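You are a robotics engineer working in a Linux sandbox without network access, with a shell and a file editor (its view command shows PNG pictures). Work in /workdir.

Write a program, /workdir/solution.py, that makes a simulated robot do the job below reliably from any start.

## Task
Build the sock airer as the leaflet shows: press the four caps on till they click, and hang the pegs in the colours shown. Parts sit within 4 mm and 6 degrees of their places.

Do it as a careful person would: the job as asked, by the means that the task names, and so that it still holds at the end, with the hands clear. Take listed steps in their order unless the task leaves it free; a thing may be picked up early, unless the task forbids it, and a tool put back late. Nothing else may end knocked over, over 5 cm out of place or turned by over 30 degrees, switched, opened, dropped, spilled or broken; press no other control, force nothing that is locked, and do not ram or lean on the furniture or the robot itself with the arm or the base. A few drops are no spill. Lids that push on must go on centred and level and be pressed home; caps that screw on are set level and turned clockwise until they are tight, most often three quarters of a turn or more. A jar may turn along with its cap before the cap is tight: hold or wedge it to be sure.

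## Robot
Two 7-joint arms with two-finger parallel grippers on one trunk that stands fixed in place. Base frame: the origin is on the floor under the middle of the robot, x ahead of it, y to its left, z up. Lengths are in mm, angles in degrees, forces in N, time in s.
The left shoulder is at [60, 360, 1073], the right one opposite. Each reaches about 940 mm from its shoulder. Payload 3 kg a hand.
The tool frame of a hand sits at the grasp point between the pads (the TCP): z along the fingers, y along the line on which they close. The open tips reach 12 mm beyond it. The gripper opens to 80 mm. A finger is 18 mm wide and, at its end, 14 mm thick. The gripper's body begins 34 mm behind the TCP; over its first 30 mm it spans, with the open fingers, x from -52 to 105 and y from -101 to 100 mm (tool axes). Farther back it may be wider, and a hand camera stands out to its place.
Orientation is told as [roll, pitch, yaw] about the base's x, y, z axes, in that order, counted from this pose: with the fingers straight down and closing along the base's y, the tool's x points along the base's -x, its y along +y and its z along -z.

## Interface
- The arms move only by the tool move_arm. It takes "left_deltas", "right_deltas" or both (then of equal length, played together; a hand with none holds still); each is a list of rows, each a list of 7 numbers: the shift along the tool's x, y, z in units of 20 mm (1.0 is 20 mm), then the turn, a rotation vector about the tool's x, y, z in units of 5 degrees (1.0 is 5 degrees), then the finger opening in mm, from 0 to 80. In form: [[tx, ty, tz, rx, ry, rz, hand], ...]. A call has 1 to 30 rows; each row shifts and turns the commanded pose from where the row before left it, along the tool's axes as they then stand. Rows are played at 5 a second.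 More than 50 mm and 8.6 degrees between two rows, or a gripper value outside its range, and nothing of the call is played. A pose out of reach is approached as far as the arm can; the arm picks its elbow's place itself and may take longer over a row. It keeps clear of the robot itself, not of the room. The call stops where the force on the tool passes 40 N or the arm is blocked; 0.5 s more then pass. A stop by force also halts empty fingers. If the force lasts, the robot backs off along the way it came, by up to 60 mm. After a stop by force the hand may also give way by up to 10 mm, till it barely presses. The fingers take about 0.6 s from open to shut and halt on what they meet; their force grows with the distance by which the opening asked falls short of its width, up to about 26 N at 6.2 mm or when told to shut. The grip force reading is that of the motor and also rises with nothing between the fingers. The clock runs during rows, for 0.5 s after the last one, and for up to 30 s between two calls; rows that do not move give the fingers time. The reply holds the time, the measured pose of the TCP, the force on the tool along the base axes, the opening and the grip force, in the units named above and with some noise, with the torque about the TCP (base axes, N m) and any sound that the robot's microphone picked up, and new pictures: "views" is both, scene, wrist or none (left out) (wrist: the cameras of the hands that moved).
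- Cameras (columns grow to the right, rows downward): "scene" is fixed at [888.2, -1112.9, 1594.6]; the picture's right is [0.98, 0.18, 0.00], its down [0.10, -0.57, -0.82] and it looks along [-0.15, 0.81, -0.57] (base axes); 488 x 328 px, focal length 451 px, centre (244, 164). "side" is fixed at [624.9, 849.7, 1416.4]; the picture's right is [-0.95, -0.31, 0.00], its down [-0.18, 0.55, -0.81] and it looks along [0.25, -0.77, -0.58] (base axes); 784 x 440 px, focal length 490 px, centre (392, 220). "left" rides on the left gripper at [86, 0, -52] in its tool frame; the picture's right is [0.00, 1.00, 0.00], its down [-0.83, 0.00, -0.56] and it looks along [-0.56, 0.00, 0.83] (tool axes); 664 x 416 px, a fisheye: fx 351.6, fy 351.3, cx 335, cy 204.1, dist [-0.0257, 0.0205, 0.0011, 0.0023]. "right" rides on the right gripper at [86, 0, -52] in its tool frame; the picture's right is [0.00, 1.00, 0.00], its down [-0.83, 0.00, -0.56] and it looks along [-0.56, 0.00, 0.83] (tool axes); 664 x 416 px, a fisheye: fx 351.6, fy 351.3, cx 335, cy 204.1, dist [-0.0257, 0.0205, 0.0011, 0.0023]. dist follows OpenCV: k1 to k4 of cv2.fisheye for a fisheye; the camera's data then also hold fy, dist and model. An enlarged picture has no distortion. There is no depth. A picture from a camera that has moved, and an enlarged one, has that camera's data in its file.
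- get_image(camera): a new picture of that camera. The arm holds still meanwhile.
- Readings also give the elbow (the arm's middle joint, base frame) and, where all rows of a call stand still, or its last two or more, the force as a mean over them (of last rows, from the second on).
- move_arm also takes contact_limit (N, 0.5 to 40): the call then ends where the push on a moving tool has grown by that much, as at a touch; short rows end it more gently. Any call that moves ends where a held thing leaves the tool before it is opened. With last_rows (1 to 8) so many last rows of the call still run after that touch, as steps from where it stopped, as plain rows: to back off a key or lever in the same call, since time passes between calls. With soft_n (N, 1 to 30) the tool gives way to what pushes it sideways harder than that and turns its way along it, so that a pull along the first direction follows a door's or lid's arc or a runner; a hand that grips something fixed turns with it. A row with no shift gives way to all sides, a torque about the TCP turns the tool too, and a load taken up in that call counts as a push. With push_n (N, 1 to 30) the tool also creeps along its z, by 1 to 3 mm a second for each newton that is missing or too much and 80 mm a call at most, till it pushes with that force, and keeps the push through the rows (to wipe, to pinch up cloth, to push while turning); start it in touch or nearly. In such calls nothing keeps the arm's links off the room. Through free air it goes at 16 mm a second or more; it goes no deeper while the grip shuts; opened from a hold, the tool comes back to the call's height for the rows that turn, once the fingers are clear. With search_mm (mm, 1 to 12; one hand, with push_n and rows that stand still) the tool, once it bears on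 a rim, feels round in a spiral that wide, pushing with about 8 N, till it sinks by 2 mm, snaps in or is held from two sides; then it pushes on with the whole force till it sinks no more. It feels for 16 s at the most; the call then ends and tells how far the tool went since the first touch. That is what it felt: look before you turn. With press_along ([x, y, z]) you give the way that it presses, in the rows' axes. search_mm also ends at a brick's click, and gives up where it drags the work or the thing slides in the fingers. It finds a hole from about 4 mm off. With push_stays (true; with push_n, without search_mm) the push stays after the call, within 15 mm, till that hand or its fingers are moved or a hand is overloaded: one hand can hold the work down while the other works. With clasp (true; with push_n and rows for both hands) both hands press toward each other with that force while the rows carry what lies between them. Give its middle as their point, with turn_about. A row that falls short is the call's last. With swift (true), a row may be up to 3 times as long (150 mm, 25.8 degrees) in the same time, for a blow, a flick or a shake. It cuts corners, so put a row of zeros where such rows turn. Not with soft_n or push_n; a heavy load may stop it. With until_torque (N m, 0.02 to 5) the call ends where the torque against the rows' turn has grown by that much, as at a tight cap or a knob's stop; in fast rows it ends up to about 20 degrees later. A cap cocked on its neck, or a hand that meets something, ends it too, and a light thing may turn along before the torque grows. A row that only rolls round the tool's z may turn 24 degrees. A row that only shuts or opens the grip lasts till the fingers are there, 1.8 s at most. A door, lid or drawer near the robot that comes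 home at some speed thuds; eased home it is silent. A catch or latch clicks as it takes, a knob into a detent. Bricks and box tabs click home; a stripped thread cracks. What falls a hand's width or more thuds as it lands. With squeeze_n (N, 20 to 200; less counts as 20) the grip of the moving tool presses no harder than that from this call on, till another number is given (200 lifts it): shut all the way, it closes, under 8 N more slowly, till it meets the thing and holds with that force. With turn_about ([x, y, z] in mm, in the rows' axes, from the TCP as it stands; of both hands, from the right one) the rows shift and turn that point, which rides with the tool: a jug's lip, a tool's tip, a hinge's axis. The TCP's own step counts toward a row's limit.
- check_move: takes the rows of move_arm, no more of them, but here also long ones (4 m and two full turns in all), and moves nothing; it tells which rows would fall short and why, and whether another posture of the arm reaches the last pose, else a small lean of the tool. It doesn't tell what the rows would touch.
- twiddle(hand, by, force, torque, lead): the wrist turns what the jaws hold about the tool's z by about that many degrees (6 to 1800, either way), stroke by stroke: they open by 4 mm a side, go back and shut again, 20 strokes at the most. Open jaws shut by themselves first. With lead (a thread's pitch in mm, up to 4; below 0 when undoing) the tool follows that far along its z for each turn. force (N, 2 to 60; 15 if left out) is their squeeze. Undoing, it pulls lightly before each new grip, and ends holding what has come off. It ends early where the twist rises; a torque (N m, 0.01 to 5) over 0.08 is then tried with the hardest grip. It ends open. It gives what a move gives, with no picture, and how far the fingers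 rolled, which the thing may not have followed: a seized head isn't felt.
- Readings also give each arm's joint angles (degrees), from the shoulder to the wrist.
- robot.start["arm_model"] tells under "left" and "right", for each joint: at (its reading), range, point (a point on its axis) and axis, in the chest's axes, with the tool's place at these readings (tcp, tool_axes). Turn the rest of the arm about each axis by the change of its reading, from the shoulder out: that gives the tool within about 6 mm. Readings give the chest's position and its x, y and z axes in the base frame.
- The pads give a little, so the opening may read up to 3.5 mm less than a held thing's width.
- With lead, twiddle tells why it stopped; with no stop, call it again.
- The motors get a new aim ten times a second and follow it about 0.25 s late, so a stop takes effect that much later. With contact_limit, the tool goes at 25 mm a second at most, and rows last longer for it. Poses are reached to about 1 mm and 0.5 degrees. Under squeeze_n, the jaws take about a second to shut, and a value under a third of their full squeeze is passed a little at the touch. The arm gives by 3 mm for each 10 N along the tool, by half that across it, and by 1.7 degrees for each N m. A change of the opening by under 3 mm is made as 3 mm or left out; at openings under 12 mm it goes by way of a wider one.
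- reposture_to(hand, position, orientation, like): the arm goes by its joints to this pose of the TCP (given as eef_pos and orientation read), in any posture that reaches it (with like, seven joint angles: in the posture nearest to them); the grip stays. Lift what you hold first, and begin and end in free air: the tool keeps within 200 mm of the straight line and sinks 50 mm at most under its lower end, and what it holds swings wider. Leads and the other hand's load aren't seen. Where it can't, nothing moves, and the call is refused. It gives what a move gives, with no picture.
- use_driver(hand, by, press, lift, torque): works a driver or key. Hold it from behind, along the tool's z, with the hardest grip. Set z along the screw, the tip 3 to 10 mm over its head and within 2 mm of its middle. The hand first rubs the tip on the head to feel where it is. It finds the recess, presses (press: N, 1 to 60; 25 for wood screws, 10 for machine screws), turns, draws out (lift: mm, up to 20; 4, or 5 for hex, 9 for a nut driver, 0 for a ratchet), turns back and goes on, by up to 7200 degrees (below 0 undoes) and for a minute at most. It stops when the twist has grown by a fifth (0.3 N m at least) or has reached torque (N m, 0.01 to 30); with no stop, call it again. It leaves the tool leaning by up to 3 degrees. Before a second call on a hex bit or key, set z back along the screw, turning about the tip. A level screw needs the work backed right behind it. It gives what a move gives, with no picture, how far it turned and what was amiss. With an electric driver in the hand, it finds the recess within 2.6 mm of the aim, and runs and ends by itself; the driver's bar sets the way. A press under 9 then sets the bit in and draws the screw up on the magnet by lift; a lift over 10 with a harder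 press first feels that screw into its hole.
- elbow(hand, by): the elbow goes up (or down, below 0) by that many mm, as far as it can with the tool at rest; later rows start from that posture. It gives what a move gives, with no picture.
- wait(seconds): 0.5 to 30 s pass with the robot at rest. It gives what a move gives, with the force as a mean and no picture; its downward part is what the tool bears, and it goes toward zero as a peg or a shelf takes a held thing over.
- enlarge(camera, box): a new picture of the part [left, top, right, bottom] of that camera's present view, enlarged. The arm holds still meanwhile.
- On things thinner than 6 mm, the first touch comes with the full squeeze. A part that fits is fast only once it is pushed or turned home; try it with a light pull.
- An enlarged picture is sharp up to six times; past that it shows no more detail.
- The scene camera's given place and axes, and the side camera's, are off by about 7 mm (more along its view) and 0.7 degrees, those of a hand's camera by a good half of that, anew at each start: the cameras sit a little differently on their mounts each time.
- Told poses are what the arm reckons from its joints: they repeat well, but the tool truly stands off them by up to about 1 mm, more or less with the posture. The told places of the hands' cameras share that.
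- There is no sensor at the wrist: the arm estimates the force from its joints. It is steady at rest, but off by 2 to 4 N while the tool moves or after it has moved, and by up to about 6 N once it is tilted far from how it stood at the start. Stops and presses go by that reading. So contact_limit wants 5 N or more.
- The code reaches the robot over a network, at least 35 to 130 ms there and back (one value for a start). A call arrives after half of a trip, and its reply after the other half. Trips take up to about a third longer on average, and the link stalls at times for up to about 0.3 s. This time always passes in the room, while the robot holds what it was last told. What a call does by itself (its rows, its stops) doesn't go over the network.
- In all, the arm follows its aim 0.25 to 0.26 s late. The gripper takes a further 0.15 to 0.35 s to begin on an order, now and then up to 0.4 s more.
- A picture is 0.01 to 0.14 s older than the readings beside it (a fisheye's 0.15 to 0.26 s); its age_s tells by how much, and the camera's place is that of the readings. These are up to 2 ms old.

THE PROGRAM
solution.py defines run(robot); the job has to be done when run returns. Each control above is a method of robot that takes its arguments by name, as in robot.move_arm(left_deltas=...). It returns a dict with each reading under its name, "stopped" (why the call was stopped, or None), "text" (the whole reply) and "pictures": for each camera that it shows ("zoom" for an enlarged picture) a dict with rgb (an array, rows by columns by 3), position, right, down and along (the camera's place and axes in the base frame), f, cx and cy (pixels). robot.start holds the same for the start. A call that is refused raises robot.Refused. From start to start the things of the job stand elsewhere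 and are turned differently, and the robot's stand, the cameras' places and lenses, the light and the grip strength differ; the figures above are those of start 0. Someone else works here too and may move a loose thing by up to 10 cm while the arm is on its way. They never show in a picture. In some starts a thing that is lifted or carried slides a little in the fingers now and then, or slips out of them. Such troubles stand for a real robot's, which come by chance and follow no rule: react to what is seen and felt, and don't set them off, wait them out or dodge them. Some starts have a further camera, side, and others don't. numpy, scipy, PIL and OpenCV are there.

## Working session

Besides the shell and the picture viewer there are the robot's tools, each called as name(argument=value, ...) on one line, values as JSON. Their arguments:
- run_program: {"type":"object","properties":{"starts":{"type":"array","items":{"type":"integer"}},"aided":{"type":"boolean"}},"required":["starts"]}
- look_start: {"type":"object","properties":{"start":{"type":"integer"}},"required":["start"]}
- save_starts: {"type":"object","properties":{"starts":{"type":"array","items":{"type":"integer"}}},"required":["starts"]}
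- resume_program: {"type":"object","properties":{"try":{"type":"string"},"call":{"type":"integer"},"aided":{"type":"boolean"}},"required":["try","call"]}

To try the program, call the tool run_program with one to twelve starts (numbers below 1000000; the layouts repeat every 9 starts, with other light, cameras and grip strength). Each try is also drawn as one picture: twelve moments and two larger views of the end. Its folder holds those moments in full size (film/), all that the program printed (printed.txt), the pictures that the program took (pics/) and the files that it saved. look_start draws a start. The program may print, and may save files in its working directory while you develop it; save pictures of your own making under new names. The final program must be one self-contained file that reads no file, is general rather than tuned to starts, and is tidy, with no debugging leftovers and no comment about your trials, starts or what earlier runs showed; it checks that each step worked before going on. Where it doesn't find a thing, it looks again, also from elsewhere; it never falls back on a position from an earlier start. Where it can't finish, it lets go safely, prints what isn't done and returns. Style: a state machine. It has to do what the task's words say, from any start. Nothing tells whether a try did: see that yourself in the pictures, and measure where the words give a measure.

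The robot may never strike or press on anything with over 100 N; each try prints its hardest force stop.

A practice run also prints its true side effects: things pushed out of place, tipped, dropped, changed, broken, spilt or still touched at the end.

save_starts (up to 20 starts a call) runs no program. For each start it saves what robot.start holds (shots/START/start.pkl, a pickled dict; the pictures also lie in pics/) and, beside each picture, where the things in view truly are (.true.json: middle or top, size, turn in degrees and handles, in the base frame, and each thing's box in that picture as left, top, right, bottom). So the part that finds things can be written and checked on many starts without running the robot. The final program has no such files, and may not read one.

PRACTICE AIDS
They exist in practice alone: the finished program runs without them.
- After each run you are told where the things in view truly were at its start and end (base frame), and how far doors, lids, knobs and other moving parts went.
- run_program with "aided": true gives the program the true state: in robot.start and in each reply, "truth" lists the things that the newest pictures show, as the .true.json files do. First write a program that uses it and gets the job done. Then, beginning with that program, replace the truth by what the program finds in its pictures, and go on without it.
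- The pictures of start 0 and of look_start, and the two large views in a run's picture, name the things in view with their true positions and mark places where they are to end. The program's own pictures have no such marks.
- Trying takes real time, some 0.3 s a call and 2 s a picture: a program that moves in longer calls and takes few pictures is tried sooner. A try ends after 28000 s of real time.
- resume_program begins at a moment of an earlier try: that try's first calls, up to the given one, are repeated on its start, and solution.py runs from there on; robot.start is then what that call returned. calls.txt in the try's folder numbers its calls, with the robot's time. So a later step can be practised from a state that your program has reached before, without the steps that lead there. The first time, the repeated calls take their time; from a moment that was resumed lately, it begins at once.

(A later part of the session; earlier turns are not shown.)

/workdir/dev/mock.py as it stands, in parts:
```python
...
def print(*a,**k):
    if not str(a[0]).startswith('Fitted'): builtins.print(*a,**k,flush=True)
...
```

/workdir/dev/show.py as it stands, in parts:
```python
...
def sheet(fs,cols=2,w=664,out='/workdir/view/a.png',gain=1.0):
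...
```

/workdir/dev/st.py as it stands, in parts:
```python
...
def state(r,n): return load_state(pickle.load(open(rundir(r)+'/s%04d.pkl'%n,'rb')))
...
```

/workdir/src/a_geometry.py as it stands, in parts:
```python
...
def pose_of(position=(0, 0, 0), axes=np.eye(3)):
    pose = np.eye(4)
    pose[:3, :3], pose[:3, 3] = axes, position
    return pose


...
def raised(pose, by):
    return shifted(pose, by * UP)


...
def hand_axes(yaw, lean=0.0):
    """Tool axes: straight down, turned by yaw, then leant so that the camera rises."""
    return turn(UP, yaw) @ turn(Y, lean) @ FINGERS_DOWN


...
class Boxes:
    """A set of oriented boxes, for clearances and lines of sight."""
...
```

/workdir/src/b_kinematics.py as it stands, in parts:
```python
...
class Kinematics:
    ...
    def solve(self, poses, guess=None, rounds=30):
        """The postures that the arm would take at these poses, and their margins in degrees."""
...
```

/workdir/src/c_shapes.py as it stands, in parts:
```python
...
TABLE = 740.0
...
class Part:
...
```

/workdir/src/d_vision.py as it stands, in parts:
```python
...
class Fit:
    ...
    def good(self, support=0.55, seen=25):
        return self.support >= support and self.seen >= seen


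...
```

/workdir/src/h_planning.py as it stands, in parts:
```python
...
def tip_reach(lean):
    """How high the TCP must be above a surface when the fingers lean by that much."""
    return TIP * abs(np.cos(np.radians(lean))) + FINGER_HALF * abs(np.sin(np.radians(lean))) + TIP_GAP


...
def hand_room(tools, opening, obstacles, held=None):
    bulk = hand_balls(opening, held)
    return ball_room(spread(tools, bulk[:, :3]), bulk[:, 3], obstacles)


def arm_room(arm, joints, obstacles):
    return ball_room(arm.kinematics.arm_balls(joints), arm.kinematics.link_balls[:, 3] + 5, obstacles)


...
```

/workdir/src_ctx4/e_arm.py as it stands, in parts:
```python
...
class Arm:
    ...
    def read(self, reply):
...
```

```bash
cd /workdir; cat src/i_builder.py
```

```text
# --------------------------------------------------------------------------
# The state machine
# --------------------------------------------------------------------------

SITE = flat_pose(688, 3, TABLE, 0)        # with the base here, the arms reach every seat
LOOKOUTS = ((630, 310, 1030, 15), (660, 180, 1060, -15))
ASIDE = ((0, 0), (40, -150), (40, 150), (90, 40))
SEATED = {"leg": (2, 2, 0.5, 1.5, 1.5, 1), "rail": (3, 3, 3, 1, 2, 1.5), "bar": (3, 3, 3, 1, 2, 1.5),
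          "cap": (1.5, 1.5, 3, 1, 1, 0.01), "peg": (1.5, 1.5, 3, 2, 2, 0.01)}
PLAY = {"leg": (4, 4, 0.01, 1, 1, 1), "rail": (4, 4, 0.01, 0.01, 0.01, 2), "bar": (4, 4, 0.01, 0.01, 0.01, 2)}
HOPS = (0, 2.5, -2.5, 5, -5)      # tries at a seat, along the line of sight, where the camera is least sure
MOST_SETBACKS = 10       # in a row, with no part fitted in between


class State(Enum):
    LOOK_ROUND = auto()
    READ_LEAFLET = auto()
    TAKE_STOCK = auto()
    CHOOSE = auto()
    MOVE_BASE = auto()
    SIGHT_SEAT = auto()
    REACH = auto()
    GRASP = auto()
    LAY_DOWN = auto()
    ALIGN = auto()
    INSERT = auto()
    PRESS = auto()
    RELEASE = auto()
    VERIFY = auto()
    TAMP = auto()
    RECOVER = auto()
    INSPECT = auto()
    FINISH = auto()
    DONE = auto()


class Builder:
    """Each state is the method of the same name, which gives the next state."""

    def __init__(self, robot):
        self.robot = robot
        self.arms = [Arm(robot, "right"), Arm(robot, "left")]
        self.scene = Scene()
        self.planner = Planner(self.scene, self.arms)
        self.views, self.stale = [], True
        self.transfer = self.failed = None
        self.setbacks = self.searches = self.tries = 0

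    def run(self, state=State.LOOK_ROUND):
        while state is not State.DONE:
            try:
                state = getattr(self, state.name.lower())()
            except (Trouble, self.robot.Refused) as trouble:
                print(f"Setback in {state.name}: {trouble}")
                self.setbacks, self.failed = self.setbacks + 1, state
                state = State.RECOVER if self.setbacks < MOST_SETBACKS else State.FINISH

    def travel(self, arm, target, opening=None):
        for other in self.arms:
            if other is not arm:
                self.park(other)
        arm.go(*self.planner.route(arm, target), rest=2, opening=opening)

    def park(self, arm):
        if not arm.parked:
            arm.go(*self.planner.route(arm, arm.parking))

    def go_to_lookout(self, arm, lookout, opening):
        (x, y, z, lean), (dx, dy) = lookout, ASIDE[self.searches % len(ASIDE)]
        self.travel(arm, pose_of((x + dx, arm.side * (y + dy), z), hand_axes(0, lean)), opening)

    # ---- finding out how things stand

    def look_round(self):
        self.views = self.views if self.searches else []
        for arm in self.arms:
            self.go_to_lookout(arm, LOOKOUTS[0], 80)
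            if not arm.calibrated:
                arm.calibrate()
            down = arm.look()
            arm.table_tone = down.table_tone = commonest_tone(down)
            self.go_to_lookout(arm, LOOKOUTS[1], 80)
            self.views += [down, arm.look()]
        return State.TAKE_STOCK if self.scene.jobs else State.READ_LEAFLET

    def read_leaflet(self):
        for arm, view in zip(self.arms[::-1], self.views[::-2]):
            for window in plan_windows(view):
                self.go_to_lookout(arm, LOOKOUTS[1], 80)
                colours = read_plan(arm.enlarge(window))
                if colours:
                    print("Pegs from left to right:", colours)
                    self.scene.jobs = leaflet_jobs(colours)
                    return State.TAKE_STOCK
        self.searches += 1
        raise Trouble("the leaflet's plan is not to be seen")

    def take_stock(self):
        self.searches += 1
        missing = self.scene.take_stock(self.views)
        if missing and self.searches < len(ASIDE):
            print("Looking again for:", missing)
            return State.LOOK_ROUND
        self.stale, self.searches = False, 0
        return State.CHOOSE

    def choose(self):
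        if self.stale:
            return State.LOOK_ROUND
        scene = self.scene
        job = next((job for job in scene.jobs if not job.done), None)
        if job is None:
            return State.INSPECT
        if not scene.fitted:
            off_site = np.abs(scene.base.pose - SITE)[:2, 3].max() > 14 or apart(scene.base.pose, SITE)[1] > 6
            self.transfer = self.planner.clearing(SITE) if off_site else self.planner.unwedging()
            if self.transfer or off_site:
                return State.REACH if self.transfer else State.MOVE_BASE
        parts = scene.parts_for(job)
        if not parts:
            raise Trouble(f"there is no part for the {job.name}")
        self.transfer = self.planner.direct(job, parts) or self.planner.relay(job, parts)
        if not self.transfer:
            raise Trouble(f"no hand can fetch the {job.name}")
        return State.SIGHT_SEAT if self.transfer.job and job.kind in ("leg", "rail", "bar") else State.REACH

    def find_base(self, view, reach, pivot=None):
        base = self.scene.base
        fit = fit_shape([(view, base.shape)], base.colour, base.pose, FLAT, reach, pivot=pivot,
                        blockers=self.scene.boxes(base))
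        if not fit.good(0.45):
            raise Trouble("the base is not where it was")
        self.scene.move_base(fit.pose)

    def move_base(self):
        choice = self.planner.hook(SITE)
        if not choice:
            raise Trouble("no hand can draw the base near")
        (arm, hook, outward), base = choice, self.scene.base
        self.travel(arm, raised(base.pose @ hook, 80), 80)
        self.find_base(arm.look(), 7)
        arm.go(raised(base.pose @ hook, 25))
        if arm.feel(base.pose @ hook)["stopped"]:
            raise Trouble("the fingers met something over the base")
        hooked = shifted(hook, (HOOK_GAP + 2) * outward)
        arm.go(base.pose @ hooked, SITE @ hooked, step=10)
        self.scene.move_base(SITE)
        arm.go(SITE @ hook, raised(SITE @ hook, 80), step=16, rest=2)
        self.find_base(arm.look(), 16)
        return State.CHOOSE

    def find_fitted(self, job, view, pivot):
        """Sees where a part that is already on really stands, round that point."""
        part = job.part
        fit = fit_shape([(view, part.shape)], part.colour, part.pose, PLAY[part.kind], 6, pivot=pivot,
                        blockers=self.scene.boxes(part))
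        if not fit.good(0.45):
            raise Trouble(f"the {job.name} is not where it was")
        part.pose = fit.pose

    def look_at(self, point, distance, arms, part):
        arm, tool = self.planner.viewpoint(point, distance, arms, self.scene.boxes(part))
        self.travel(arm, tool)
        return arm.look()

    def sight_seat(self):
        """A leg or slat in the hand spoils the view of its seat, so that is looked at first."""
        job, arms = self.transfer.job, [self.transfer.arm]
        if job.kind == "leg":
            mouth = place(self.scene.goal(job), SINK["leg"] * UP)
            self.find_base(self.look_at(mouth, 150, arms, self.scene.base), 6, mouth)
        for support in job.on:
            pin = self.scene.pin(job, support.part)
            self.find_fitted(support, self.look_at(pin, 150, arms, support.part), pin)
        return State.REACH

    # ---- fetching a part

    def reach(self):
        transfer, scene = self.transfer, self.scene
        arm, part = transfer.arm, transfer.part
        self.travel(arm, transfer.pick @ BACKED_OFF, transfer.first_opening)
        view = arm.look()
        fit = refit(part, view, 7, scene.boxes(part))
        is_long = part.kind in ("leg", "rail", "bar")
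        if not (fit.good(0.5) if self.setbacks else fit.good(0.7) and (fit.ends > 0.4 or not is_long)):
            raise Trouble(f"the {part.kind} is not where it was")
        part.pose = fit.pose
        for other in scene.loose:
            if other is not part and hand_room(transfer.pick, transfer.first_opening, Boxes(other.boxes)) < 6:
                fit = refit(other, view, 4, scene.boxes(other))
                other.pose = fit.pose if fit.good(0.7) else other.pose
        transfer.first_opening = self.planner.roomiest_opening(transfer)
        return State.GRASP

    def grasp(self):
        transfer = self.transfer
        arm, part = transfer.arm, transfer.part
        for aside in (0, 1.3, -1.3):
            pick = transfer.pick @ pose_of(aside * Y)
            arm.go(pick @ pose_of(-25 * UP), step=14, rest=2, opening=transfer.first_opening)
            arm.settle(pick @ pose_of(-25 * UP))
            if not arm.feel(pick)["stopped"]:
                break
        else:
            raise Trouble(f"the fingers met something beside the {part.kind}")
        arm.settle(pick)
        arm.grip(0)
        if not arm.holds(part.shape.width):
            raise Trouble(f"the fingers missed the {part.kind}")
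        transfer.origin = part.pose = part.pose @ transfer.first_twist
        arm.load, arm.hold = part, pose_of(aside * Y) @ inverse(arm.pose) @ part.pose
        arm.go(raised(arm.pose, LIFT[part.kind]), step=14)
        self.tries = 0
        return State.ALIGN if transfer.job else State.LAY_DOWN

    def lay_down(self):
        transfer = self.transfer
        arm, part = transfer.arm, transfer.part
        down = transfer.spot @ transfer.last_twist @ inverse(arm.hold)
        self.travel(arm, raised(down, LIFT[part.kind]))
        arm.feel(raised(down, -0.5))
        self.let_go(arm, transfer.last_opening)
        part.pose = transfer.spot
        return State.CHOOSE

    def let_go(self, arm, opening):
        arm.load = None
        arm.grip(opening)
        arm.go(arm.pose @ BACKED_OFF, step=14, rest=2)

    # ---- fitting it

    def seat_pose(self, height=0.0):
        """The tool's pose with the held part that high above its seat."""
        transfer = self.transfer
        return raised(self.scene.goal(transfer.job) @ transfer.last_twist @ inverse(transfer.arm.hold), height)

    def find_support(self, view):
        job, base = self.transfer.job, self.scene.base
        seat = self.scene.goal(job)[:3, 3]
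        if job.kind == "leg":
            # This view is too flat to tell how far off the socket is, so it counts sideways only.
            before, side = base.pose, self.transfer.arm.pose[:3, 1]
            self.find_base(view, 6, seat)
            self.scene.move_base(shifted(before, side * (side @ (self.scene.goal(job)[:3, 3] - seat))))
        elif job.kind in ("cap", "peg"):
            self.find_fitted(job.on[0], view, np.r_[seat[:2], job.on[0].part.centre[2]])

    def align(self):
        arm, part = self.transfer.arm, self.transfer.part
        hover = SINK[part.kind] + HOVER
        self.travel(arm, self.seat_pose(hover))
        for _ in range(3):
            view = arm.look()
            arm.find_load(view, self.scene.boxes(part))
            self.find_support(view)
            shift, angle = apart(arm.pose, self.seat_pose(hover))
            if shift < 2.5 and angle < 2:
                return State.INSERT
            arm.go(self.seat_pose(hover), step=8, rest=2)
        raise Trouble(f"the {part.kind} cannot be lined up")

    def insert(self):
        arm, part = self.transfer.arm, self.transfer.part
        seat = shifted(self.seat_pose(), HOPS[self.tries] * np.cross(arm.pose[:3, 1], UP))
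        mouth = raised(seat, SINK[part.kind] + 5)
        arm.clicked = False
        arm.go(mouth, step=8)
        arm.settle(mouth)
        for limit in (12, 20):
            arm.feel(raised(seat, -1), limit, step=3)
            short = arm.pose[2, 3] - seat[2, 3]
            if short < (6 if part.kind == "cap" else 2.5):
                return State.PRESS if part.kind == "cap" else State.RELEASE
            if short > SINK[part.kind] - 9:
                break
        self.tries += 1
        arm.go(raised(seat, SINK[part.kind] + HOVER), step=8, rest=2)
        if self.tries == len(HOPS):
            raise Trouble(f"the {part.kind} does not go in")
        return State.ALIGN

    def press(self):
        self.transfer.arm.press((13, 22))
        return State.RELEASE

    def release(self):
        transfer = self.transfer
        self.scene.loose.remove(transfer.part)
        transfer.job.part = transfer.part
        transfer.part.pose = self.scene.goal(transfer.job)
        self.let_go(transfer.arm, transfer.last_opening)
        return State.VERIFY

    def is_seated(self, job, view):
        part, goal = job.part, self.scene.goal(job)
        fit = fit_shape([(view, part.shape)], part.colour, goal, SEATED[part.kind], 5, blockers=self.scene.boxes(part))
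        shift, angle = apart(fit.pose, goal)
        return fit.good(0.45, 12) and shift < 5 and angle < 4

    def confirm(self, job, view):
        """Checks that the job's part is in its place: in this view or, in doubt, from above."""
        part = job.part
        if not self.is_seated(job, view):
            top = place(part.pose, part.shape.corners[:, 2].max() * UP)
            if not self.is_seated(job, self.look_at(top, max(130, part.shape.corners[:, 0].max() * 1.5), self.arms, part)):
                job.part, job.done = None, False
                raise Trouble(f"the {job.name} is not in its place")

    def verify(self):
        job, arm = self.transfer.job, self.transfer.arm
        self.confirm(job, arm.look())
        if job.kind == "cap" and not arm.clicked:
            return State.TAMP
        job.done, self.setbacks = True, 0
        print("Fitted the", job.name)
        return State.CHOOSE

    def tamp(self):
        """Presses on a cap that has not clicked with the tips of the shut fingers."""
        arm, cap = self.transfer.arm, self.transfer.part
        if apart(arm.pose, self.seat_pose() @ BACKED_OFF)[0] > 10:
            self.travel(arm, self.seat_pose() @ BACKED_OFF)
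        axes = arm.pose[:3, :3]
        edge = (FINGER_HALF * np.clip(-axes[2, 0] / 0.05, -1, 1), 0, TIP)
        touch = pose_of(place(cap.pose, CAP_HEIGHT * UP), axes) @ pose_of(np.negative(edge))
        arm.grip(0)
        arm.go(raised(touch, 10), step=10)
        arm.settle(raised(touch, 8))
        arm.press((20, 30))
        arm.go(raised(touch, 10), step=10)
        arm.go(self.seat_pose() @ BACKED_OFF, step=14, rest=4, opening=self.transfer.last_opening)
        if not arm.clicked:
            self.transfer.job.part = None
            raise Trouble("the cap does not click")
        return State.VERIFY

    # ---- setbacks, and the end

    def recover(self):
        transfer = self.transfer
        if transfer and transfer.arm.load:
            arm = transfer.arm
            if not arm.holds(arm.load.shape.width):
                if transfer.job and apart(arm.pose, self.seat_pose())[0] < SINK[transfer.job.kind] + HOVER + 10:
                    return State.RELEASE
            elif self.failed is not State.LAY_DOWN:
                self.stale = True
                transfer.job, transfer.spot = None, transfer.origin
                transfer.last_twist, transfer.last_opening = np.eye(4), transfer.first_opening
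                return State.LAY_DOWN
        self.stale = True
        for arm in self.arms:
            self.get_clear(arm)
        return State.CHOOSE

    def get_clear(self, arm):
        """Sets down what the hand still holds, and draws it back from whatever it is close to."""
        if arm.load and arm.holds(arm.load.shape.width):
            arm.follow([raised(arm.pose, TABLE - arm.load.skin[:, 2].min())], contact_limit=6, step=5)
        arm.load = None
        if arm.asked == 0:
            arm.grip(arm.opening + 12)
        if hand_room(arm.pose, arm.opening, Boxes(self.scene.boxes())) < 10:
            arm.follow([arm.pose @ BACKED_OFF], step=14)

    def inspect(self):
        """Looks the finished airer over, and closely at any part that seems amiss."""
        scene = self.scene
        arm, tool = self.planner.viewpoint(place(scene.base.pose, 200 * UP), 230, self.arms, [], (0, 180))
        self.travel(arm, tool, 80)
        view = arm.look()
        for job in scene.jobs:
            if job.kind in ("bar", "cap", "peg"):
                self.confirm(job, view)
        return State.FINISH

    def finish(self):
        for step, arm in itertools.product((self.get_clear, self.park), self.arms):
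            try:
                step(arm)
            except (Trouble, self.robot.Refused) as trouble:
                print("While clearing the hands:", trouble)
        undone = [job.name for job in self.scene.jobs if not job.done] if self.scene.jobs else ["whole airer"]
        print("Not done: " + ", ".join(undone) if undone else "The airer is built.")
        return State.DONE


def run(robot):
    Builder(robot).run()
```

```bash
cd /workdir/dev; cat dbg.py mk.py ed.py ld.py mock.py dm.py st.py lg.sh show.sh; ls ../runs | head -80; df -h /workdir | tail -1
```

```text
# ---- development logging
import pickle, time, sys, base64
np.set_printoptions(precision=1, suppress=True, linewidth=200)
LOG = open('log.txt', 'w')
_print = print
def log(*a):
    _print(*a, file=LOG, flush=True)
def print(*a):
    log('  PRINT', *a)
    if not str(a[0]).startswith(('Fitted', 'Pegs')): _print(*a)
class Spy:
    def __init__(s, robot): s.r = robot; s.n = 0; s.t = 0; s.Refused = robot.Refused; s.start = robot.start; s.truth = []; s.state = ''; s.best = s.troubles = 0; s.told = set()
    def __getattr__(s, name):
        f = getattr(s.r, name)
        def call(**k):
            s.n += 1
            r = f(**k); s.t = r.get('time', s.t)
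            if r.get('truth') and r.get('pictures'):
                s.truth = r['truth']
                with open('truth.pkl', 'ab') as out: pickle.dump((s.n, s.t, s.truth), out)
                B = getattr(s, 'B', None) if 'B' in s.__dict__ else None
                if B and B.scene.jobs and B.scene.base and s.state != 'look_round':
                    for t in s.truth:
                        P = [p for p in B.scene.airer + B.scene.loose if p.kind in t['name'].split()[-1] and (p.kind != 'peg' or p.colour in t['name'])]
                        if P:
                            p = min(P, key=lambda p: np.linalg.norm(p.centre - t['centre'])); key = tuple(np.round(np.array(t['centre']) / 8))
                            if np.linalg.norm(p.centre - t['centre']) > (2.5 if any(a.load is p for a in B.arms) else 7) and key not in s.told:
                                s.told.add(key); log('   !! #%d' % s.n, t['name'], 'is at', t['centre'], 'model', p.centre, 'HELD' if any(a.load is p for a in B.arms) else '')
            if name == 'move_arm':
                h = 'left' if 'left_deltas' in k else 'right'
                extra = [l for l in r['text'].split('\n') if not l.startswith(('left_', 'right_', 'time', 'chest', 'left j', 'right j', 'stops so', 'truth'))]
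                o = k.get('contact_limit', '')
                if o or r['stopped'] or r.get('heard') or r[h + '_grip_width'] < 1:
                    log('   #%d t=%.0f' % (s.n, s.t), h[0], o, r[h + '_eef_pos'], 'F', r[h + '_ft_force'], 'w', r[h + '_grip_width'], 'STOP' if 'as much as was asked' in str(r['stopped']) else 'STOPPED ' + r['stopped'][:150] if r['stopped'] else '', 'HEARD ' + r['heard'] if r.get('heard') else '')
            return r
        return call
_fit = fit_shape
def shape_name(shape):
    return next((k for k, v in SHAPES.items() if v is shape), 'peg_above' if shape is PEG_ABOVE_BLOCK else 'other')
def pack(v):
    d = dict(v.__dict__); d['rgb'] = cv2.imencode('.png', v.rgb.astype(np.uint8))[1]; return d
def fit_shape(sights, colour, pose, slack, reach=5.0, frame=np.eye(3), pivot=None, blockers=()):
    f = _fit(sights, colour, pose, slack, reach, frame, pivot, blockers)
    SPY.best = max(SPY.best, f.support) if SPY.state == 'align' and frame[0, 0] != 1 else 0
    if SPY.state not in ('take_stock', 'look_round') and colour:
        v, shape = sights[0]; c = shape.centre if pivot is None else place(inverse(pose), pivot); kind = shape_name(shape)
        at = place(f.pose, shape.centre if kind != 'peg_above' else SHAPES['peg'].centre)
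        T = [t for t in SPY.truth if kind[:3] in t['name'].split()[-1]]
        e = min((at - t['centre'] for t in T), key=np.linalg.norm, default=None)
        if not hasattr(v, 'number'):
            v.number = SPY.n; pickle.dump(pack(v), open('v%04d.pkl' % SPY.n, 'wb'))
        with open('fits.pkl', 'ab') as out:
            pickle.dump(dict(n=v.number, state=SPY.state, kind=kind, colour=colour, pose=pose, slack=slack, reach=reach, frame=frame, pivot=pivot, blockers=list(blockers), fit=(f.pose, f.support, f.seen)), out)
        if not (SPY.state == 'align' and frame[0, 0] != 1): log('   fit #%d %s %.2f/%d e%.1f' % (v.number, kind, f.support, f.seen, f.ends), 'moved', place(f.pose, c) - place(pose, c), Rotation.from_matrix(f.pose[:3, :3] @ pose[:3, :3].T).as_rotvec(degrees=True), '' if e is None or np.linalg.norm(e) > 30 else 'err %s' % e)
    return f
_find_load = Arm.find_load
def find_load(a, view, blockers):
    h = a.hold; n = SPY.fits = 0; t = time.process_time()
    _find_load(a, view, blockers)
    d = a.hold @ inverse(h); at = a.load.centre
    T = [t for t in SPY.truth if a.load.kind[:3] in t['name'].split()[-1]]
    e = min((at - t['centre'] for t in T), key=np.linalg.norm, default=None)
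    log('   load #%d %s best %.2f' % (SPY.n, a.load.kind, SPY.best), 'slid', d[:3, 3], Rotation.from_matrix(d[:3, :3]).as_rotvec(degrees=True), '' if e is None or np.linalg.norm(e) > 30 else 'err %s' % e, 'cpu %.1f' % (time.process_time() - t))
    SPY.best = 0
Arm.find_load = find_load
def dump_state(B):
    keep = B.robot, B.views; B.robot = None; B.views = []
    for a in B.arms: a.robot = None
    def plain(o, memo):
        if id(o) in memo: return memo[id(o)]
        if isinstance(o, State): return {'__s': o.name}
        if isinstance(o, (list, tuple)): return type(o)(plain(x, memo) for x in o)
        if type(o).__name__ in ('Builder', 'Arm', 'Kinematics', 'Scene', 'Part', 'Job', 'Transfer', 'Planner'):
            d = memo[id(o)] = {'__c': type(o).__name__}
            for k, v in o.__dict__.items(): d[k] = plain(v, memo)
            return d
        return o
    pickle.dump(plain(B, {}), open('s%04d.pkl' % SPY.n, 'wb'))
    B.robot, B.views = keep
    for a in B.arms: a.robot = B.robot
def load_state(data):
    def build(o, memo):
        if id(o) in memo: return memo[id(o)]
        if isinstance(o, (list, tuple)): return type(o)(build(x, memo) for x in o)
        if isinstance(o, dict) and '__s' in o: return State[o['__s']]
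        if isinstance(o, dict) and '__c' in o:
            x = memo[id(o)] = object.__new__(globals()[o['__c']])
            for k, v in o.items():
                if k != '__c': x.__dict__[k] = build(v, memo)
            return x
        return o
    return build(data, {})
class Halt(BaseException): pass
def traced(name):
    f = getattr(Builder, name)
    def g(B):
        SPY.state = name; SPY.B = B; t = time.process_time()
        if name in ('choose', 'recover', 'align', 'reach'): dump_state(B)
        if name == 'choose' and sum(j.done for j in B.scene.jobs) >= STOP_AFTER: raise Halt
        if name == 'take_stock': pickle.dump([pack(v) for v in B.views], open('round%04d.pkl' % SPY.n, 'wb')); dump_state(B)
        log('%s #%d t=%.0f' % (name.upper(), SPY.n, SPY.t))
        try: r = f(B)
        except Trouble as e:
            log('  TROUBLE', e)
            SPY.troubles += 1
            if SPY.troubles >= STOP_SETBACKS: print('halt', name, e); raise Halt
            _print('#%d' % SPY.n, end=' ')
            raise
        if name == 'take_stock': log('  STOCK', dict(Counter(p.kind for p in B.scene.loose)), 'base', B.scene.base.pose[:2, 3], round(heading(B.scene.base.pose[:3, 0])), 'cpu %.0f' % (time.process_time() - t))
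        if name == 'choose' and B.transfer and r.name in ('REACH', 'SIGHT_SEAT'):
            T = B.transfer; e = (B.scene.goal(T.job) if T.job else T.spot) @ T.last_twist @ T.grasp
            d = lambda p: '(%d,%d) y%d l%d' % (*p[:2, 3], heading(-p[:3, 0]), np.degrees(np.arcsin(p[2, 0])))
            log('  PLAN %s %s %s -> %s %s m%d o%d/%d cpu %.0fs' % (T.arm.name, T.part.kind, d(T.pick), T.job.name if T.job else 'SPOT', d(e), T.mark, T.first_opening, T.last_opening, time.process_time() - t))
        return r
    setattr(Builder, name, g)
for _s in State:
    if _s is not State.DONE: traced(_s.name.lower())
STOP_AFTER, STOP_SETBACKS, RESUME = 99, 99, None
def FIXUP(B):
    J = B.scene.jobs

def run(robot):
    global SPY
    SPY = Spy(robot)
    try:
        if RESUME:
            B = load_state(pickle.loads(base64.b64decode(RESUME[1]))); B.robot = SPY; SPY.n = RESUME[0]
            for a in B.arms: a.robot = SPY
            B.setbacks = 0
            FIXUP(B)
            B.run(State[RESUME[2]])
        else:
            Builder(SPY).run()
    except Halt:
        print('halted at', SPY.n)
    except Exception:
        import traceback; log(traceback.format_exc()); _print('CRASH', traceback.format_exc()[-250:])
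    import resource
    log('END t=%.0f calls %d cpu %.0f rss %d' % (SPY.t, SPY.n, time.process_time(), resource.getrusage(resource.RUSAGE_SELF).ru_maxrss / 1024))
"""mk.py STOP_AFTER STOP_SETBACKS [run call STATE]"""
import sys,ld,base64,glob
s=ld.source()+'\n\n'+open('/workdir/dev/dbg.py').read()
s+='\nSTOP_AFTER, STOP_SETBACKS = %s, %s\n'%tuple(sys.argv[1:3])
if len(sys.argv)>3:
    f=glob.glob('/workdir/runs/%s*/s%04d.pkl'%(sys.argv[3].replace('_','_start'),int(sys.argv[4])))[0]
    s+='RESUME = (%s, %r, %r)\n'%(sys.argv[4],base64.b64encode(open(f,'rb').read()),sys.argv[5])
open('/workdir/solution.py','w').write(s)
def sub(f,a,b,n=1):
    s=open('/workdir/src/'+f).read(); assert s.count(a)>=1,(f,a); assert n!=1 or s.count(a)==1,(f,a,s.count(a)); open('/workdir/src/'+f,'w').write(s.replace(a,b))
def span(f,start,end,b):
    """replace from start up to (not including) end"""
    s=open('/workdir/src/'+f).read(); assert s.count(start)==1,(f,start,s.count(start)); i=s.index(start); j=s.index(end,i+1) if end else len(s); open('/workdir/src/'+f,'w').write(s[:i]+b+s[j:])
import glob,sys
def source(upto='zzz'):
    return ''.join(open(f).read() for f in sorted(glob.glob('/workdir/src/*.py')) if f.split('/')[-1]<upto)
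if __name__=='__main__':
    s=source()
    for extra in sys.argv[1:]: s+='\n\n'+open(extra).read()
    open('/workdir/solution.py','w').write(s)
"""kinematic mock: no pictures, true poses"""
exec(open('vt.py').read())
import time,json,glob,copy
COL={'far':('purple','purple','blue','blue'),'near':('red','red','yellow','yellow')}
class Mock:
    class Refused(Exception): pass
    def __init__(s,st): s.start=st; s.t=0; s.calls=0; s.pics=0; s.worst=99
    def move_arm(s,left_deltas=None,right_deltas=None,**kw):
        arm=s.B.arms[1 if left_deltas else 0]; rows=left_deltas or right_deltas; P=arm.pose; q=arm.joints[None]; s.calls+=1
        for r in rows:
            assert np.linalg.norm(r[:3])*20<=50 and np.linalg.norm(r[3:6])*5<=8.6
            P=P@pose_of(np.array(r[:3])*20,Rotation.from_rotvec(np.array(r[3:6])*5,degrees=True).as_matrix())
            q,m=arm.kinematics.solve([P],q,6)
            if m[0]<-6: print('   margin',arm.name,m,q.round(),P[:3,3])
        s.t+=len(rows)*.2+.5; g=rows[-1][6]
        if g==0: g=s.B.transfer.part.shape.width-.5
        n=arm.name
        return {'stopped':None,'heard':'snap',n+'_eef_pos':P[:3,3],n+'_orientation':Rotation.from_matrix(P[:3,:3]@FINGERS_DOWN).as_euler('xyz',degrees=True),n+'_joint angles':q[0],n+'_grip_width':g,n+'_ft_force':np.zeros(3)}
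def fit_shape(sights,colour,pose,*a,**k): return Fit(pose,.9,200,.9)
def look(s): s.robot.pics+=1; return None
Arm.look=look
LAY=pickle.load(open('layouts.pkl','rb'))
def mock(k,quiet=False):
    st=pickle.load(open('/workdir/shots/%d/start.pkl'%k,'rb')); R=Mock(st); B=R.B=Builder(R); S=B.scene; L=LAY[k%9]
    S.jobs=leaflet_jobs(COL); S.base=Part(*L['base']); S.loose=[Part(*p) for p in L['loose']]; S.block,S.backdrop,S.ground=L['block'],L['backdrop'],L['ground']; B.stale=False
    state=State.CHOOSE; t0=time.time(); out=[]
    while state not in(State.DONE,State.LOOK_ROUND):
        t=time.time(); old=state
        try: state=getattr(B,state.name.lower())()
        except Trouble as e: print('TROUBLE',old,e); break
        if old is State.CHOOSE and state in(State.REACH,State.SIGHT_SEAT):
            T=B.transfer; p=T.pick; e=(S.goal(T.job) if T.job else T.spot)@T.last_twist@T.grasp
            d=lambda p:'(%d,%d) y%d l%d'%(*p[:2,3],heading(-p[:3,0]),np.degrees(np.arcsin(p[2,0])))
            out.append('%s %s %s -> %s %s m%d o%d/%d %.0fs'%(T.arm.name[0],T.part.kind,d(p),T.job.name if T.job else 'SPOT',d(e),T.mark,T.first_opening,T.last_opening,time.time()-t))
            if not quiet: print(out[-1])
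    print('layout',k,'done',sum(j.done for j in S.jobs),'transfers',len(out),'sim %.0f s, calls %d, pics %d, cpu %.0f'%(R.t,R.calls,R.pics,time.time()-t0))
    return B
import builtins
def print(*a,**k):
    if not str(a[0]).startswith('Fitted'): builtins.print(*a,**k,flush=True)
if __name__=='__main__':
    for k in sys.argv[1:]: B=mock(int(k),len(sys.argv)>2)
exec(open('mock.py').read().split("if __name__")[0])
_r=Planner.route
def route(s,arm,target):
    try: return _r(s,arm,target)
    except Trouble:
        q,m=arm.kinematics.solve([target]); print('from',arm.pose[:3,3],arm.joints.round(),'to',target[:3,3],q.round(),m)
        ob=Boxes(s.scene.boxes(arm.load)); held=place(arm.hold, arm.load.shape.skin) if arm.load else None
        for P,j in((arm.pose,arm.joints),(target,q[0])):
            R=np.array([raised(P,r) for r in range(0,250,20)]); print(hand_room(R,arm.opening,ob,held).round(),arm.kinematics.solve(R,np.tile(j,(len(R),1)))[1].round())
        raise
Planner.route=route
for k in sys.argv[1:]: mock(int(k),True)
"""offline access to dumped states"""
exec(open('/workdir/dev/ov.py').read().split("if __name__")[0])
import time
_s=open('/workdir/dev/dbg.py').read(); exec(_s[_s.index('def load_state'):_s.index('class Halt')])
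def state(r,n): return load_state(pickle.load(open(rundir(r)+'/s%04d.pkl'%n,'rb')))
def dsc(p): return '(%d,%d,%d) y%d l%d'%(*p[:3,3],heading(-p[:3,0]),np.degrees(np.arcsin(p[2,0])))
def plan(B,T):
    if not T: return None
    e=(B.scene.goal(T.job) if T.job else T.spot)@T.last_twist@T.grasp.pose
    return '%s %s %s -> %s %s m%d o%d/%d'%(T.arm.name,T.part.kind,dsc(T.pick),T.job.name if T.job else 'SPOT',dsc(e),T.mark,T.first_opening,T.last_opening)
#!/bin/bash
# lg.sh run_start [width] : compact log
f=$(ls -d /workdir/runs/${1/_/_start}* | head -1)/log.txt
sed -e "s/  */ /g; s/\[ /[/g" $f | grep -v -E "^(REACH|GRASP|LAY_DOWN|RELEASE|VERIFY|INSERT|CHOOSE)| PRINT Fitted" | cut -c1-${2:-200}
show () 
{ 
    ./lg.sh $1 140 | awk -v a="$2" -v b="$3" '{ if (match($0,/#[0-9]+/)) n=substr($0,RSTART+1,RLENGTH-1)+0; if (n>=a && n<=b) print }' | grep -v -E "^(ALIGN|SIGHT)"
}
002_start0
003_start0
004_start0
005_start0
006_start0
007_start0
009_start1
009_start2
009_start3
010_start0
011_start0
012_start0
013_start0
014_start0
015_start0
016_start0
017_start1
017_start2
017_start3
017_start4
017_start5
017_start6
017_start7
017_start8
018_start1
018_start18
018_start2
018_start23
018_start3
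018_start4
018_start6
018_start7
018_start8
019_start4
020_start1
/dev/vda        252G  3.4G   78G   5% /
```

View /workdir/start0/pics/000_side.png

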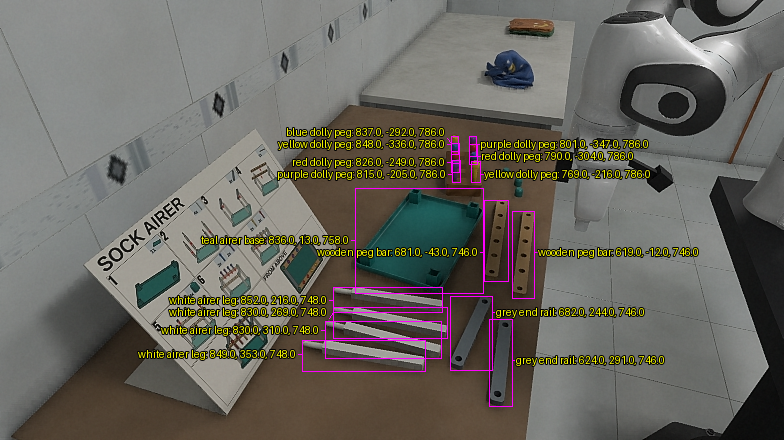

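```bash
cd /workdir/dev; cat t6.py t8.py t9.py ov.py vt.py; ls ../runs/018_start8 | head -30; ls ../runs/018_start8/film; nproc; free -m
```

```text
"""t6.py run:round ... : marks of the candidates in a survey"""
exec(open('/workdir/dev/ov.py').read().split("if __name__")[0])
ims=[]
for a in sys.argv[1:]:
    r,n=a.split(':'); V=[unpack(d) for d in pickle.load(open(rundir(r)+'/round%04d.pkl'%int(n),'rb'))]
    S=Scene(); S.jobs=leaflet_jobs({'far':('purple','purple','blue','blue'),'near':('red','red','yellow','yellow')})
    print(a,S.take_stock(V)); T=TableMap(V,S.base.boxes)
    for kind,col,cnt in (('cap','teal',4),('leg','white',4),('peg','red',2)):
        print(' ',kind,[(p.centre[:2].round().astype(int).tolist(),round(m,2)) for p,m in T.find(kind,col,cnt,RESTING[kind][0]) if m>.3])
    for v in V:
        im=None
        for p in S.loose+[S.base]: im=draw(v,visible_shape(p),p.pose,im)
        ims.append(im[::-1,::-1])
sheet(ims,2,664)
exec(open('/workdir/dev/st.py').read())
for r,n in (('018_2',562),('018_23',199)):
    B=state(r,n); job=next(j for j in B.scene.jobs if not j.done); P=B.scene.parts_for(job); print([(p.centre,p.pose[:3,2]) for p in P])
    for k in range(3):
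        t=time.time(); T=B.planner.direct(job,P) or B.planner.relay(job,P); print(plan(B,T),'%.0fs'%(time.time()-t))
        if not T or T.job: break
        T.part.pose=T.spot
exec(open('/workdir/dev/st.py').read())
from scipy import ndimage
B=state('018_8',594); S=B.scene; S.loose=[]; S.block=[]
base=S.base.pose
def scene(npegs):
    parts=[S.base]+[Part(j.kind,j.colour,base@j.seat) for j in S.jobs[:12+npegs]]
    return Boxes([b for p in parts for b in p.boxes])
xs,ys,yaws=np.arange(-200,161,8),np.arange(-280,281,8),np.arange(-120,121,10)
ims=[]
for npegs in (0,4,7):
  ob=scene(npegs); tot=np.zeros((len(xs),len(ys),len(yaws)),bool)
  for lean in (40,48,56):
    t=time.time(); z=TABLE+6+tip_reach(lean)
    P=np.array([pose_of((0,0,z),hand_axes(y,lean)) for y in yaws]); T=np.tile(P,(len(xs),len(ys),1,1,1)); T[...,:2,3]=base[:2,3]+np.moveaxis(np.meshgrid(xs,ys,indexing='ij'),0,-1)[:,:,None]
    hi=np.array([hand_room(raised(Tx,14),30,ob)>1 for Tx in T]); lo=np.array([hand_room(Tx,30,ob)>0 for Tx in T])
    ok=np.zeros_like(hi)
    for arm in B.arms:
        k=np.argwhere(hi); q,m=arm.kinematics.solve(raised(T[hi],14),rounds=14); good=np.zeros_like(hi); good[hi]=(m>0)&(arm_room(arm,q,ob)>0)
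        lab,_=ndimage.label(good); out=np.unique(np.r_[lab[0].ravel(),lab[:,0].ravel(),lab[:,-1].ravel()]); ok|=np.isin(lab,out[out>0])&lo
    tot|=ok; inner=np.ix_(np.abs(xs)<84,np.abs(ys)<140); print(npegs,lean,'%.2f'%ok.any(2)[inner].mean(),'%.0fs'%(time.time()-t),flush=True)
  print(npegs,'any %.2f'%tot.any(2)[inner].mean())
  im=cv2.applyColorMap(np.clip(tot.sum(2)*20,0,255).astype(np.uint8),cv2.COLORMAP_JET); im[~tot.any(2)]=0; im=cv2.resize(im,None,fx=8,fy=8,interpolation=0)
  cv2.rectangle(im,(284-148,204-93),(284+148,204+93),(255,255,255)); ims.append(im[::-1,::-1].copy())
sheet(ims,3,480)
"""ov.py run cols width n... : overlays of the fits in these pictures"""
exec(open('/workdir/dev/vt.py').read())
import glob
def unpack(d):
    v=object.__new__(View); v.__dict__.update(d); v.rgb=cv2.imdecode(d['rgb'],1).astype(np.float32); return v
def rundir(r): return sorted(glob.glob('/workdir/runs/%s*'%r.replace('_','_start')))[0]
def fits(r):
    out=[]
    with open(rundir(r)+'/fits.pkl','rb') as f:
        while True:
            try: out.append(pickle.load(f))
            except EOFError: return out
def view(r,n): return unpack(pickle.load(open(rundir(r)+'/v%04d.pkl'%n,'rb')))
def truths(r):
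    out={}
    with open(rundir(r)+'/truth.pkl','rb') as f:
        while True:
            try: n,t,T=pickle.load(f); out[n]=T
            except EOFError: return out
def shape_of(f): return SHAPES.get(f['kind'],PEG_ABOVE_BLOCK)
def again(r,f,v=None): return fit_shape([(v or view(r,f['n']),shape_of(f))],f['colour'],f['pose'],f['slack'],f['reach'],f['frame'],f['pivot'],f['blockers'])
def overlay(r,n,k=2):
    v=view(r,n); im=None; best={}
    for f in fits(r):
        if f['n']==n and f['fit'][1]>=best.get(f['kind'],{'fit':(0,-1)})['fit'][1]: best[f['kind']]=f
    for f in best.values(): im=draw(v,shape_of(f),f['fit'][0],im,f['blockers'],k=k)
    im=im[::-1,::-1].copy(); cv2.putText(im,'%d %s '%(n,f['state'])+' '.join('%s %.2f'%(a,f['fit'][1]) for a,f in best.items()),(10,40),0,1.3,(0,255,0),2)
    return im
if __name__=='__main__':
    sheet([overlay(sys.argv[1],int(n)) for n in sys.argv[4:]],int(sys.argv[2]),int(sys.argv[3]))
import ld,pickle,sys
exec(ld.source())
from show import sheet
np.set_printoptions(precision=2,suppress=True,linewidth=200)
def told(p): return pose_of(p['position'],Rotation.from_matrix(np.c_[p['right'],p['down'],p['along']]).as_matrix())
def epose(e): return pose_of(e[:3],Rotation.from_rotvec(np.radians(e[3:6])).as_matrix())
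def loadv(f,e=np.zeros(6),tone=(.2,-.25,4.3)):
    d=pickle.load(open(f,'rb')); h=d['cam']; st=d['state']
    tool=pose_of(st[h+'_eef_pos'],Rotation.from_euler('xyz',st[h+'_orientation'],degrees=True).as_matrix()@FINGERS_DOWN)
    cam=told(d['pic']); cam[:3,3]=place(tool,(86,0,-52))
    if isinstance(e,np.ndarray) and e.ndim==1:
        M=pose_of((86,0,-52),np.array([[0,1,0],[-.827,0,-.562],[-.562,0,.827]]).T); e=M@epose(e)@inverse(M)
    v=View(d['pic'],tool@e@inverse(tool)@cam,np.array(tone),placed_boxes(tool,hand_boxes(st[h+'_grip_width']))); v.tool=tool; v.state=st; v.opening=st[h+'_grip_width']
    return v
def draw(v,shape,pose,im=None,blockers=(),col=None,k=1):
    if im is None: im=cv2.resize(np.clip(255*(v.rgb[...,::-1]/255*1.3)**.8,0,255).astype(np.uint8),None,fx=k,fy=k,interpolation=cv2.INTER_CUBIC)
    P,n,c=edge_points(v,shape,pose,Boxes(v.hand+list(blockers)))
    for u,cc in zip(v.pixels(place(pose,P)),c): cv2.circle(im,tuple((((u+.5)*k-.5)*16).round().astype(int).tolist()),14,col or ((0,255,255) if cc else (0,0,255)),-1,cv2.LINE_AA,4)
    return im
FLAT=(10,10,.01,.01,.01,5)
calls.txt
film
film.png
fits.pkl
log.txt
pics
printed.txt
round0020.pkl
round0303.pkl
round0547.pkl
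round0557.pkl
round0567.pkl
round0577.pkl
round0603.pkl
round0613.pkl
round0623.pkl
round0633.pkl
round0643.pkl
round0653.pkl
round0663.pkl
round0673.pkl
round0683.pkl
round0693.pkl
round0703.pkl
round0713.pkl
round0723.pkl
round0733.pkl
round0743.pkl
round0753.pkl
round0763.pkl
00_0s.png
01_47s.png
02_99s.png
03_147s.png
04_241s.png
05_336s.png
06_517s.png
07_710s.png
08_879s.png
09_1029s.png
10_1279s.png
11_1453s.png
2
               total        used        free      shared  buff/cache   available
Mem:            3984         372        3556          13         286        3612
Swap:              0           0           0
```

```bash
cd /workdir/dev; cat > t9.py <<'E'
exec(open('/workdir/dev/st.py').read())
from scipy import ndimage
B=state('018_8',594); S=B.scene; S.loose=[]; S.block=[]
base=S.base.pose
print(B.arms[0].kinematics.low,B.arms[0].kinematics.high,B.arms[1].kinematics.low,B.arms[1].kinematics.high, base[:3,3])
def scene(npegs):
    parts=[S.base]+[Part(j.kind,j.colour,base@j.seat) for j in S.jobs[:12+npegs]]
    return Boxes([b for p in parts for b in p.boxes])
xs,ys,yaws=np.arange(-200,161,8),np.arange(-280,281,8),np.arange(60,301,10)
ims=[]
for npegs in (4,):
  ob=scene(npegs); tot=np.zeros((len(xs),len(ys),len(yaws)),bool)
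  for lean in (40,48,56):
    t=time.time(); z=TABLE+6+tip_reach(lean)
    P=np.array([pose_of((0,0,z),hand_axes(y,lean)) for y in yaws]); T=np.tile(P,(len(xs),len(ys),1,1,1)); T[...,:2,3]=base[:2,3]+np.moveaxis(np.meshgrid(xs,ys,indexing='ij'),0,-1)[:,:,None]
    hi=np.array([hand_room(raised(Tx,14),30,ob)>1 for Tx in T]); lo=np.array([hand_room(Tx,30,ob)>0 for Tx in T])
    ok=np.zeros_like(hi); inner=np.ix_(np.abs(xs)<84,np.abs(ys)<140)
    print('hand alone',(hi&lo).any(2)[inner].mean())
    for arm in B.arms:
        k=np.argwhere(hi); q,m=arm.kinematics.solve(raised(T[hi],14),rounds=14); good=np.zeros_like(hi); good[hi]=(m>0); print(' ik',(good&lo).any(2)[inner].mean())
        good[hi]=(m>0)&(arm_room(arm,q,ob)>0); print(' arm',(good&lo).any(2)[inner].mean())
        lab,_=ndimage.label(good); out=np.unique(np.r_[lab[0].ravel(),lab[:,0].ravel(),lab[:,-1].ravel()]); ok|=np.isin(lab,out[out>0])&lo
    tot|=ok; print(npegs,lean,'%.2f'%ok.any(2)[inner].mean(),'%.0fs'%(time.time()-t),flush=True)
    im=cv2.applyColorMap(np.clip(ok.sum(2)*20,0,255).astype(np.uint8),cv2.COLORMAP_JET); im[~ok.any(2)]=0; im=cv2.resize(im,None,fx=8,fy=8,interpolation=0)
    cv2.rectangle(im,(284-148,204-93),(284+148,204+93),(255,255,255)); ims.append(im[::-1,::-1].copy())
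  print(npegs,'any %.2f'%tot.any(2)[inner].mean())
sheet(ims,3,480)
E
time python3 t9.py
```

```text
[-164.  -99. -164.    6. -164.  -33. -209.] [164.  99. 164. 174. 164. 179. 119.] [-164.  -99. -164.    6. -164.  -33. -209.] [164.  99. 164. 174. 164. 179. 119.] [687.54   0.97 740.  ]
hand alone 0.17687074829931973
 ik 0.1673469387755102
 arm 0.13197278911564625
 ik 0.1673469387755102
 arm 0.1306122448979592
4 40 0.17 14s
hand alone 0.21496598639455783
 ik 0.17687074829931973
 arm 0.1564625850340136
 ik 0.1727891156462585
 arm 0.1523809523809524
4 48 0.19 14s
hand alone 0.17687074829931973
 ik 0.1292517006802721
 arm 0.1292517006802721
 ik 0.13877551020408163
 arm 0.13877551020408163
4 56 0.17 15s
4 any 0.21
real	0m42.716s
user	1m11.479s
sys	0m0.907s
```

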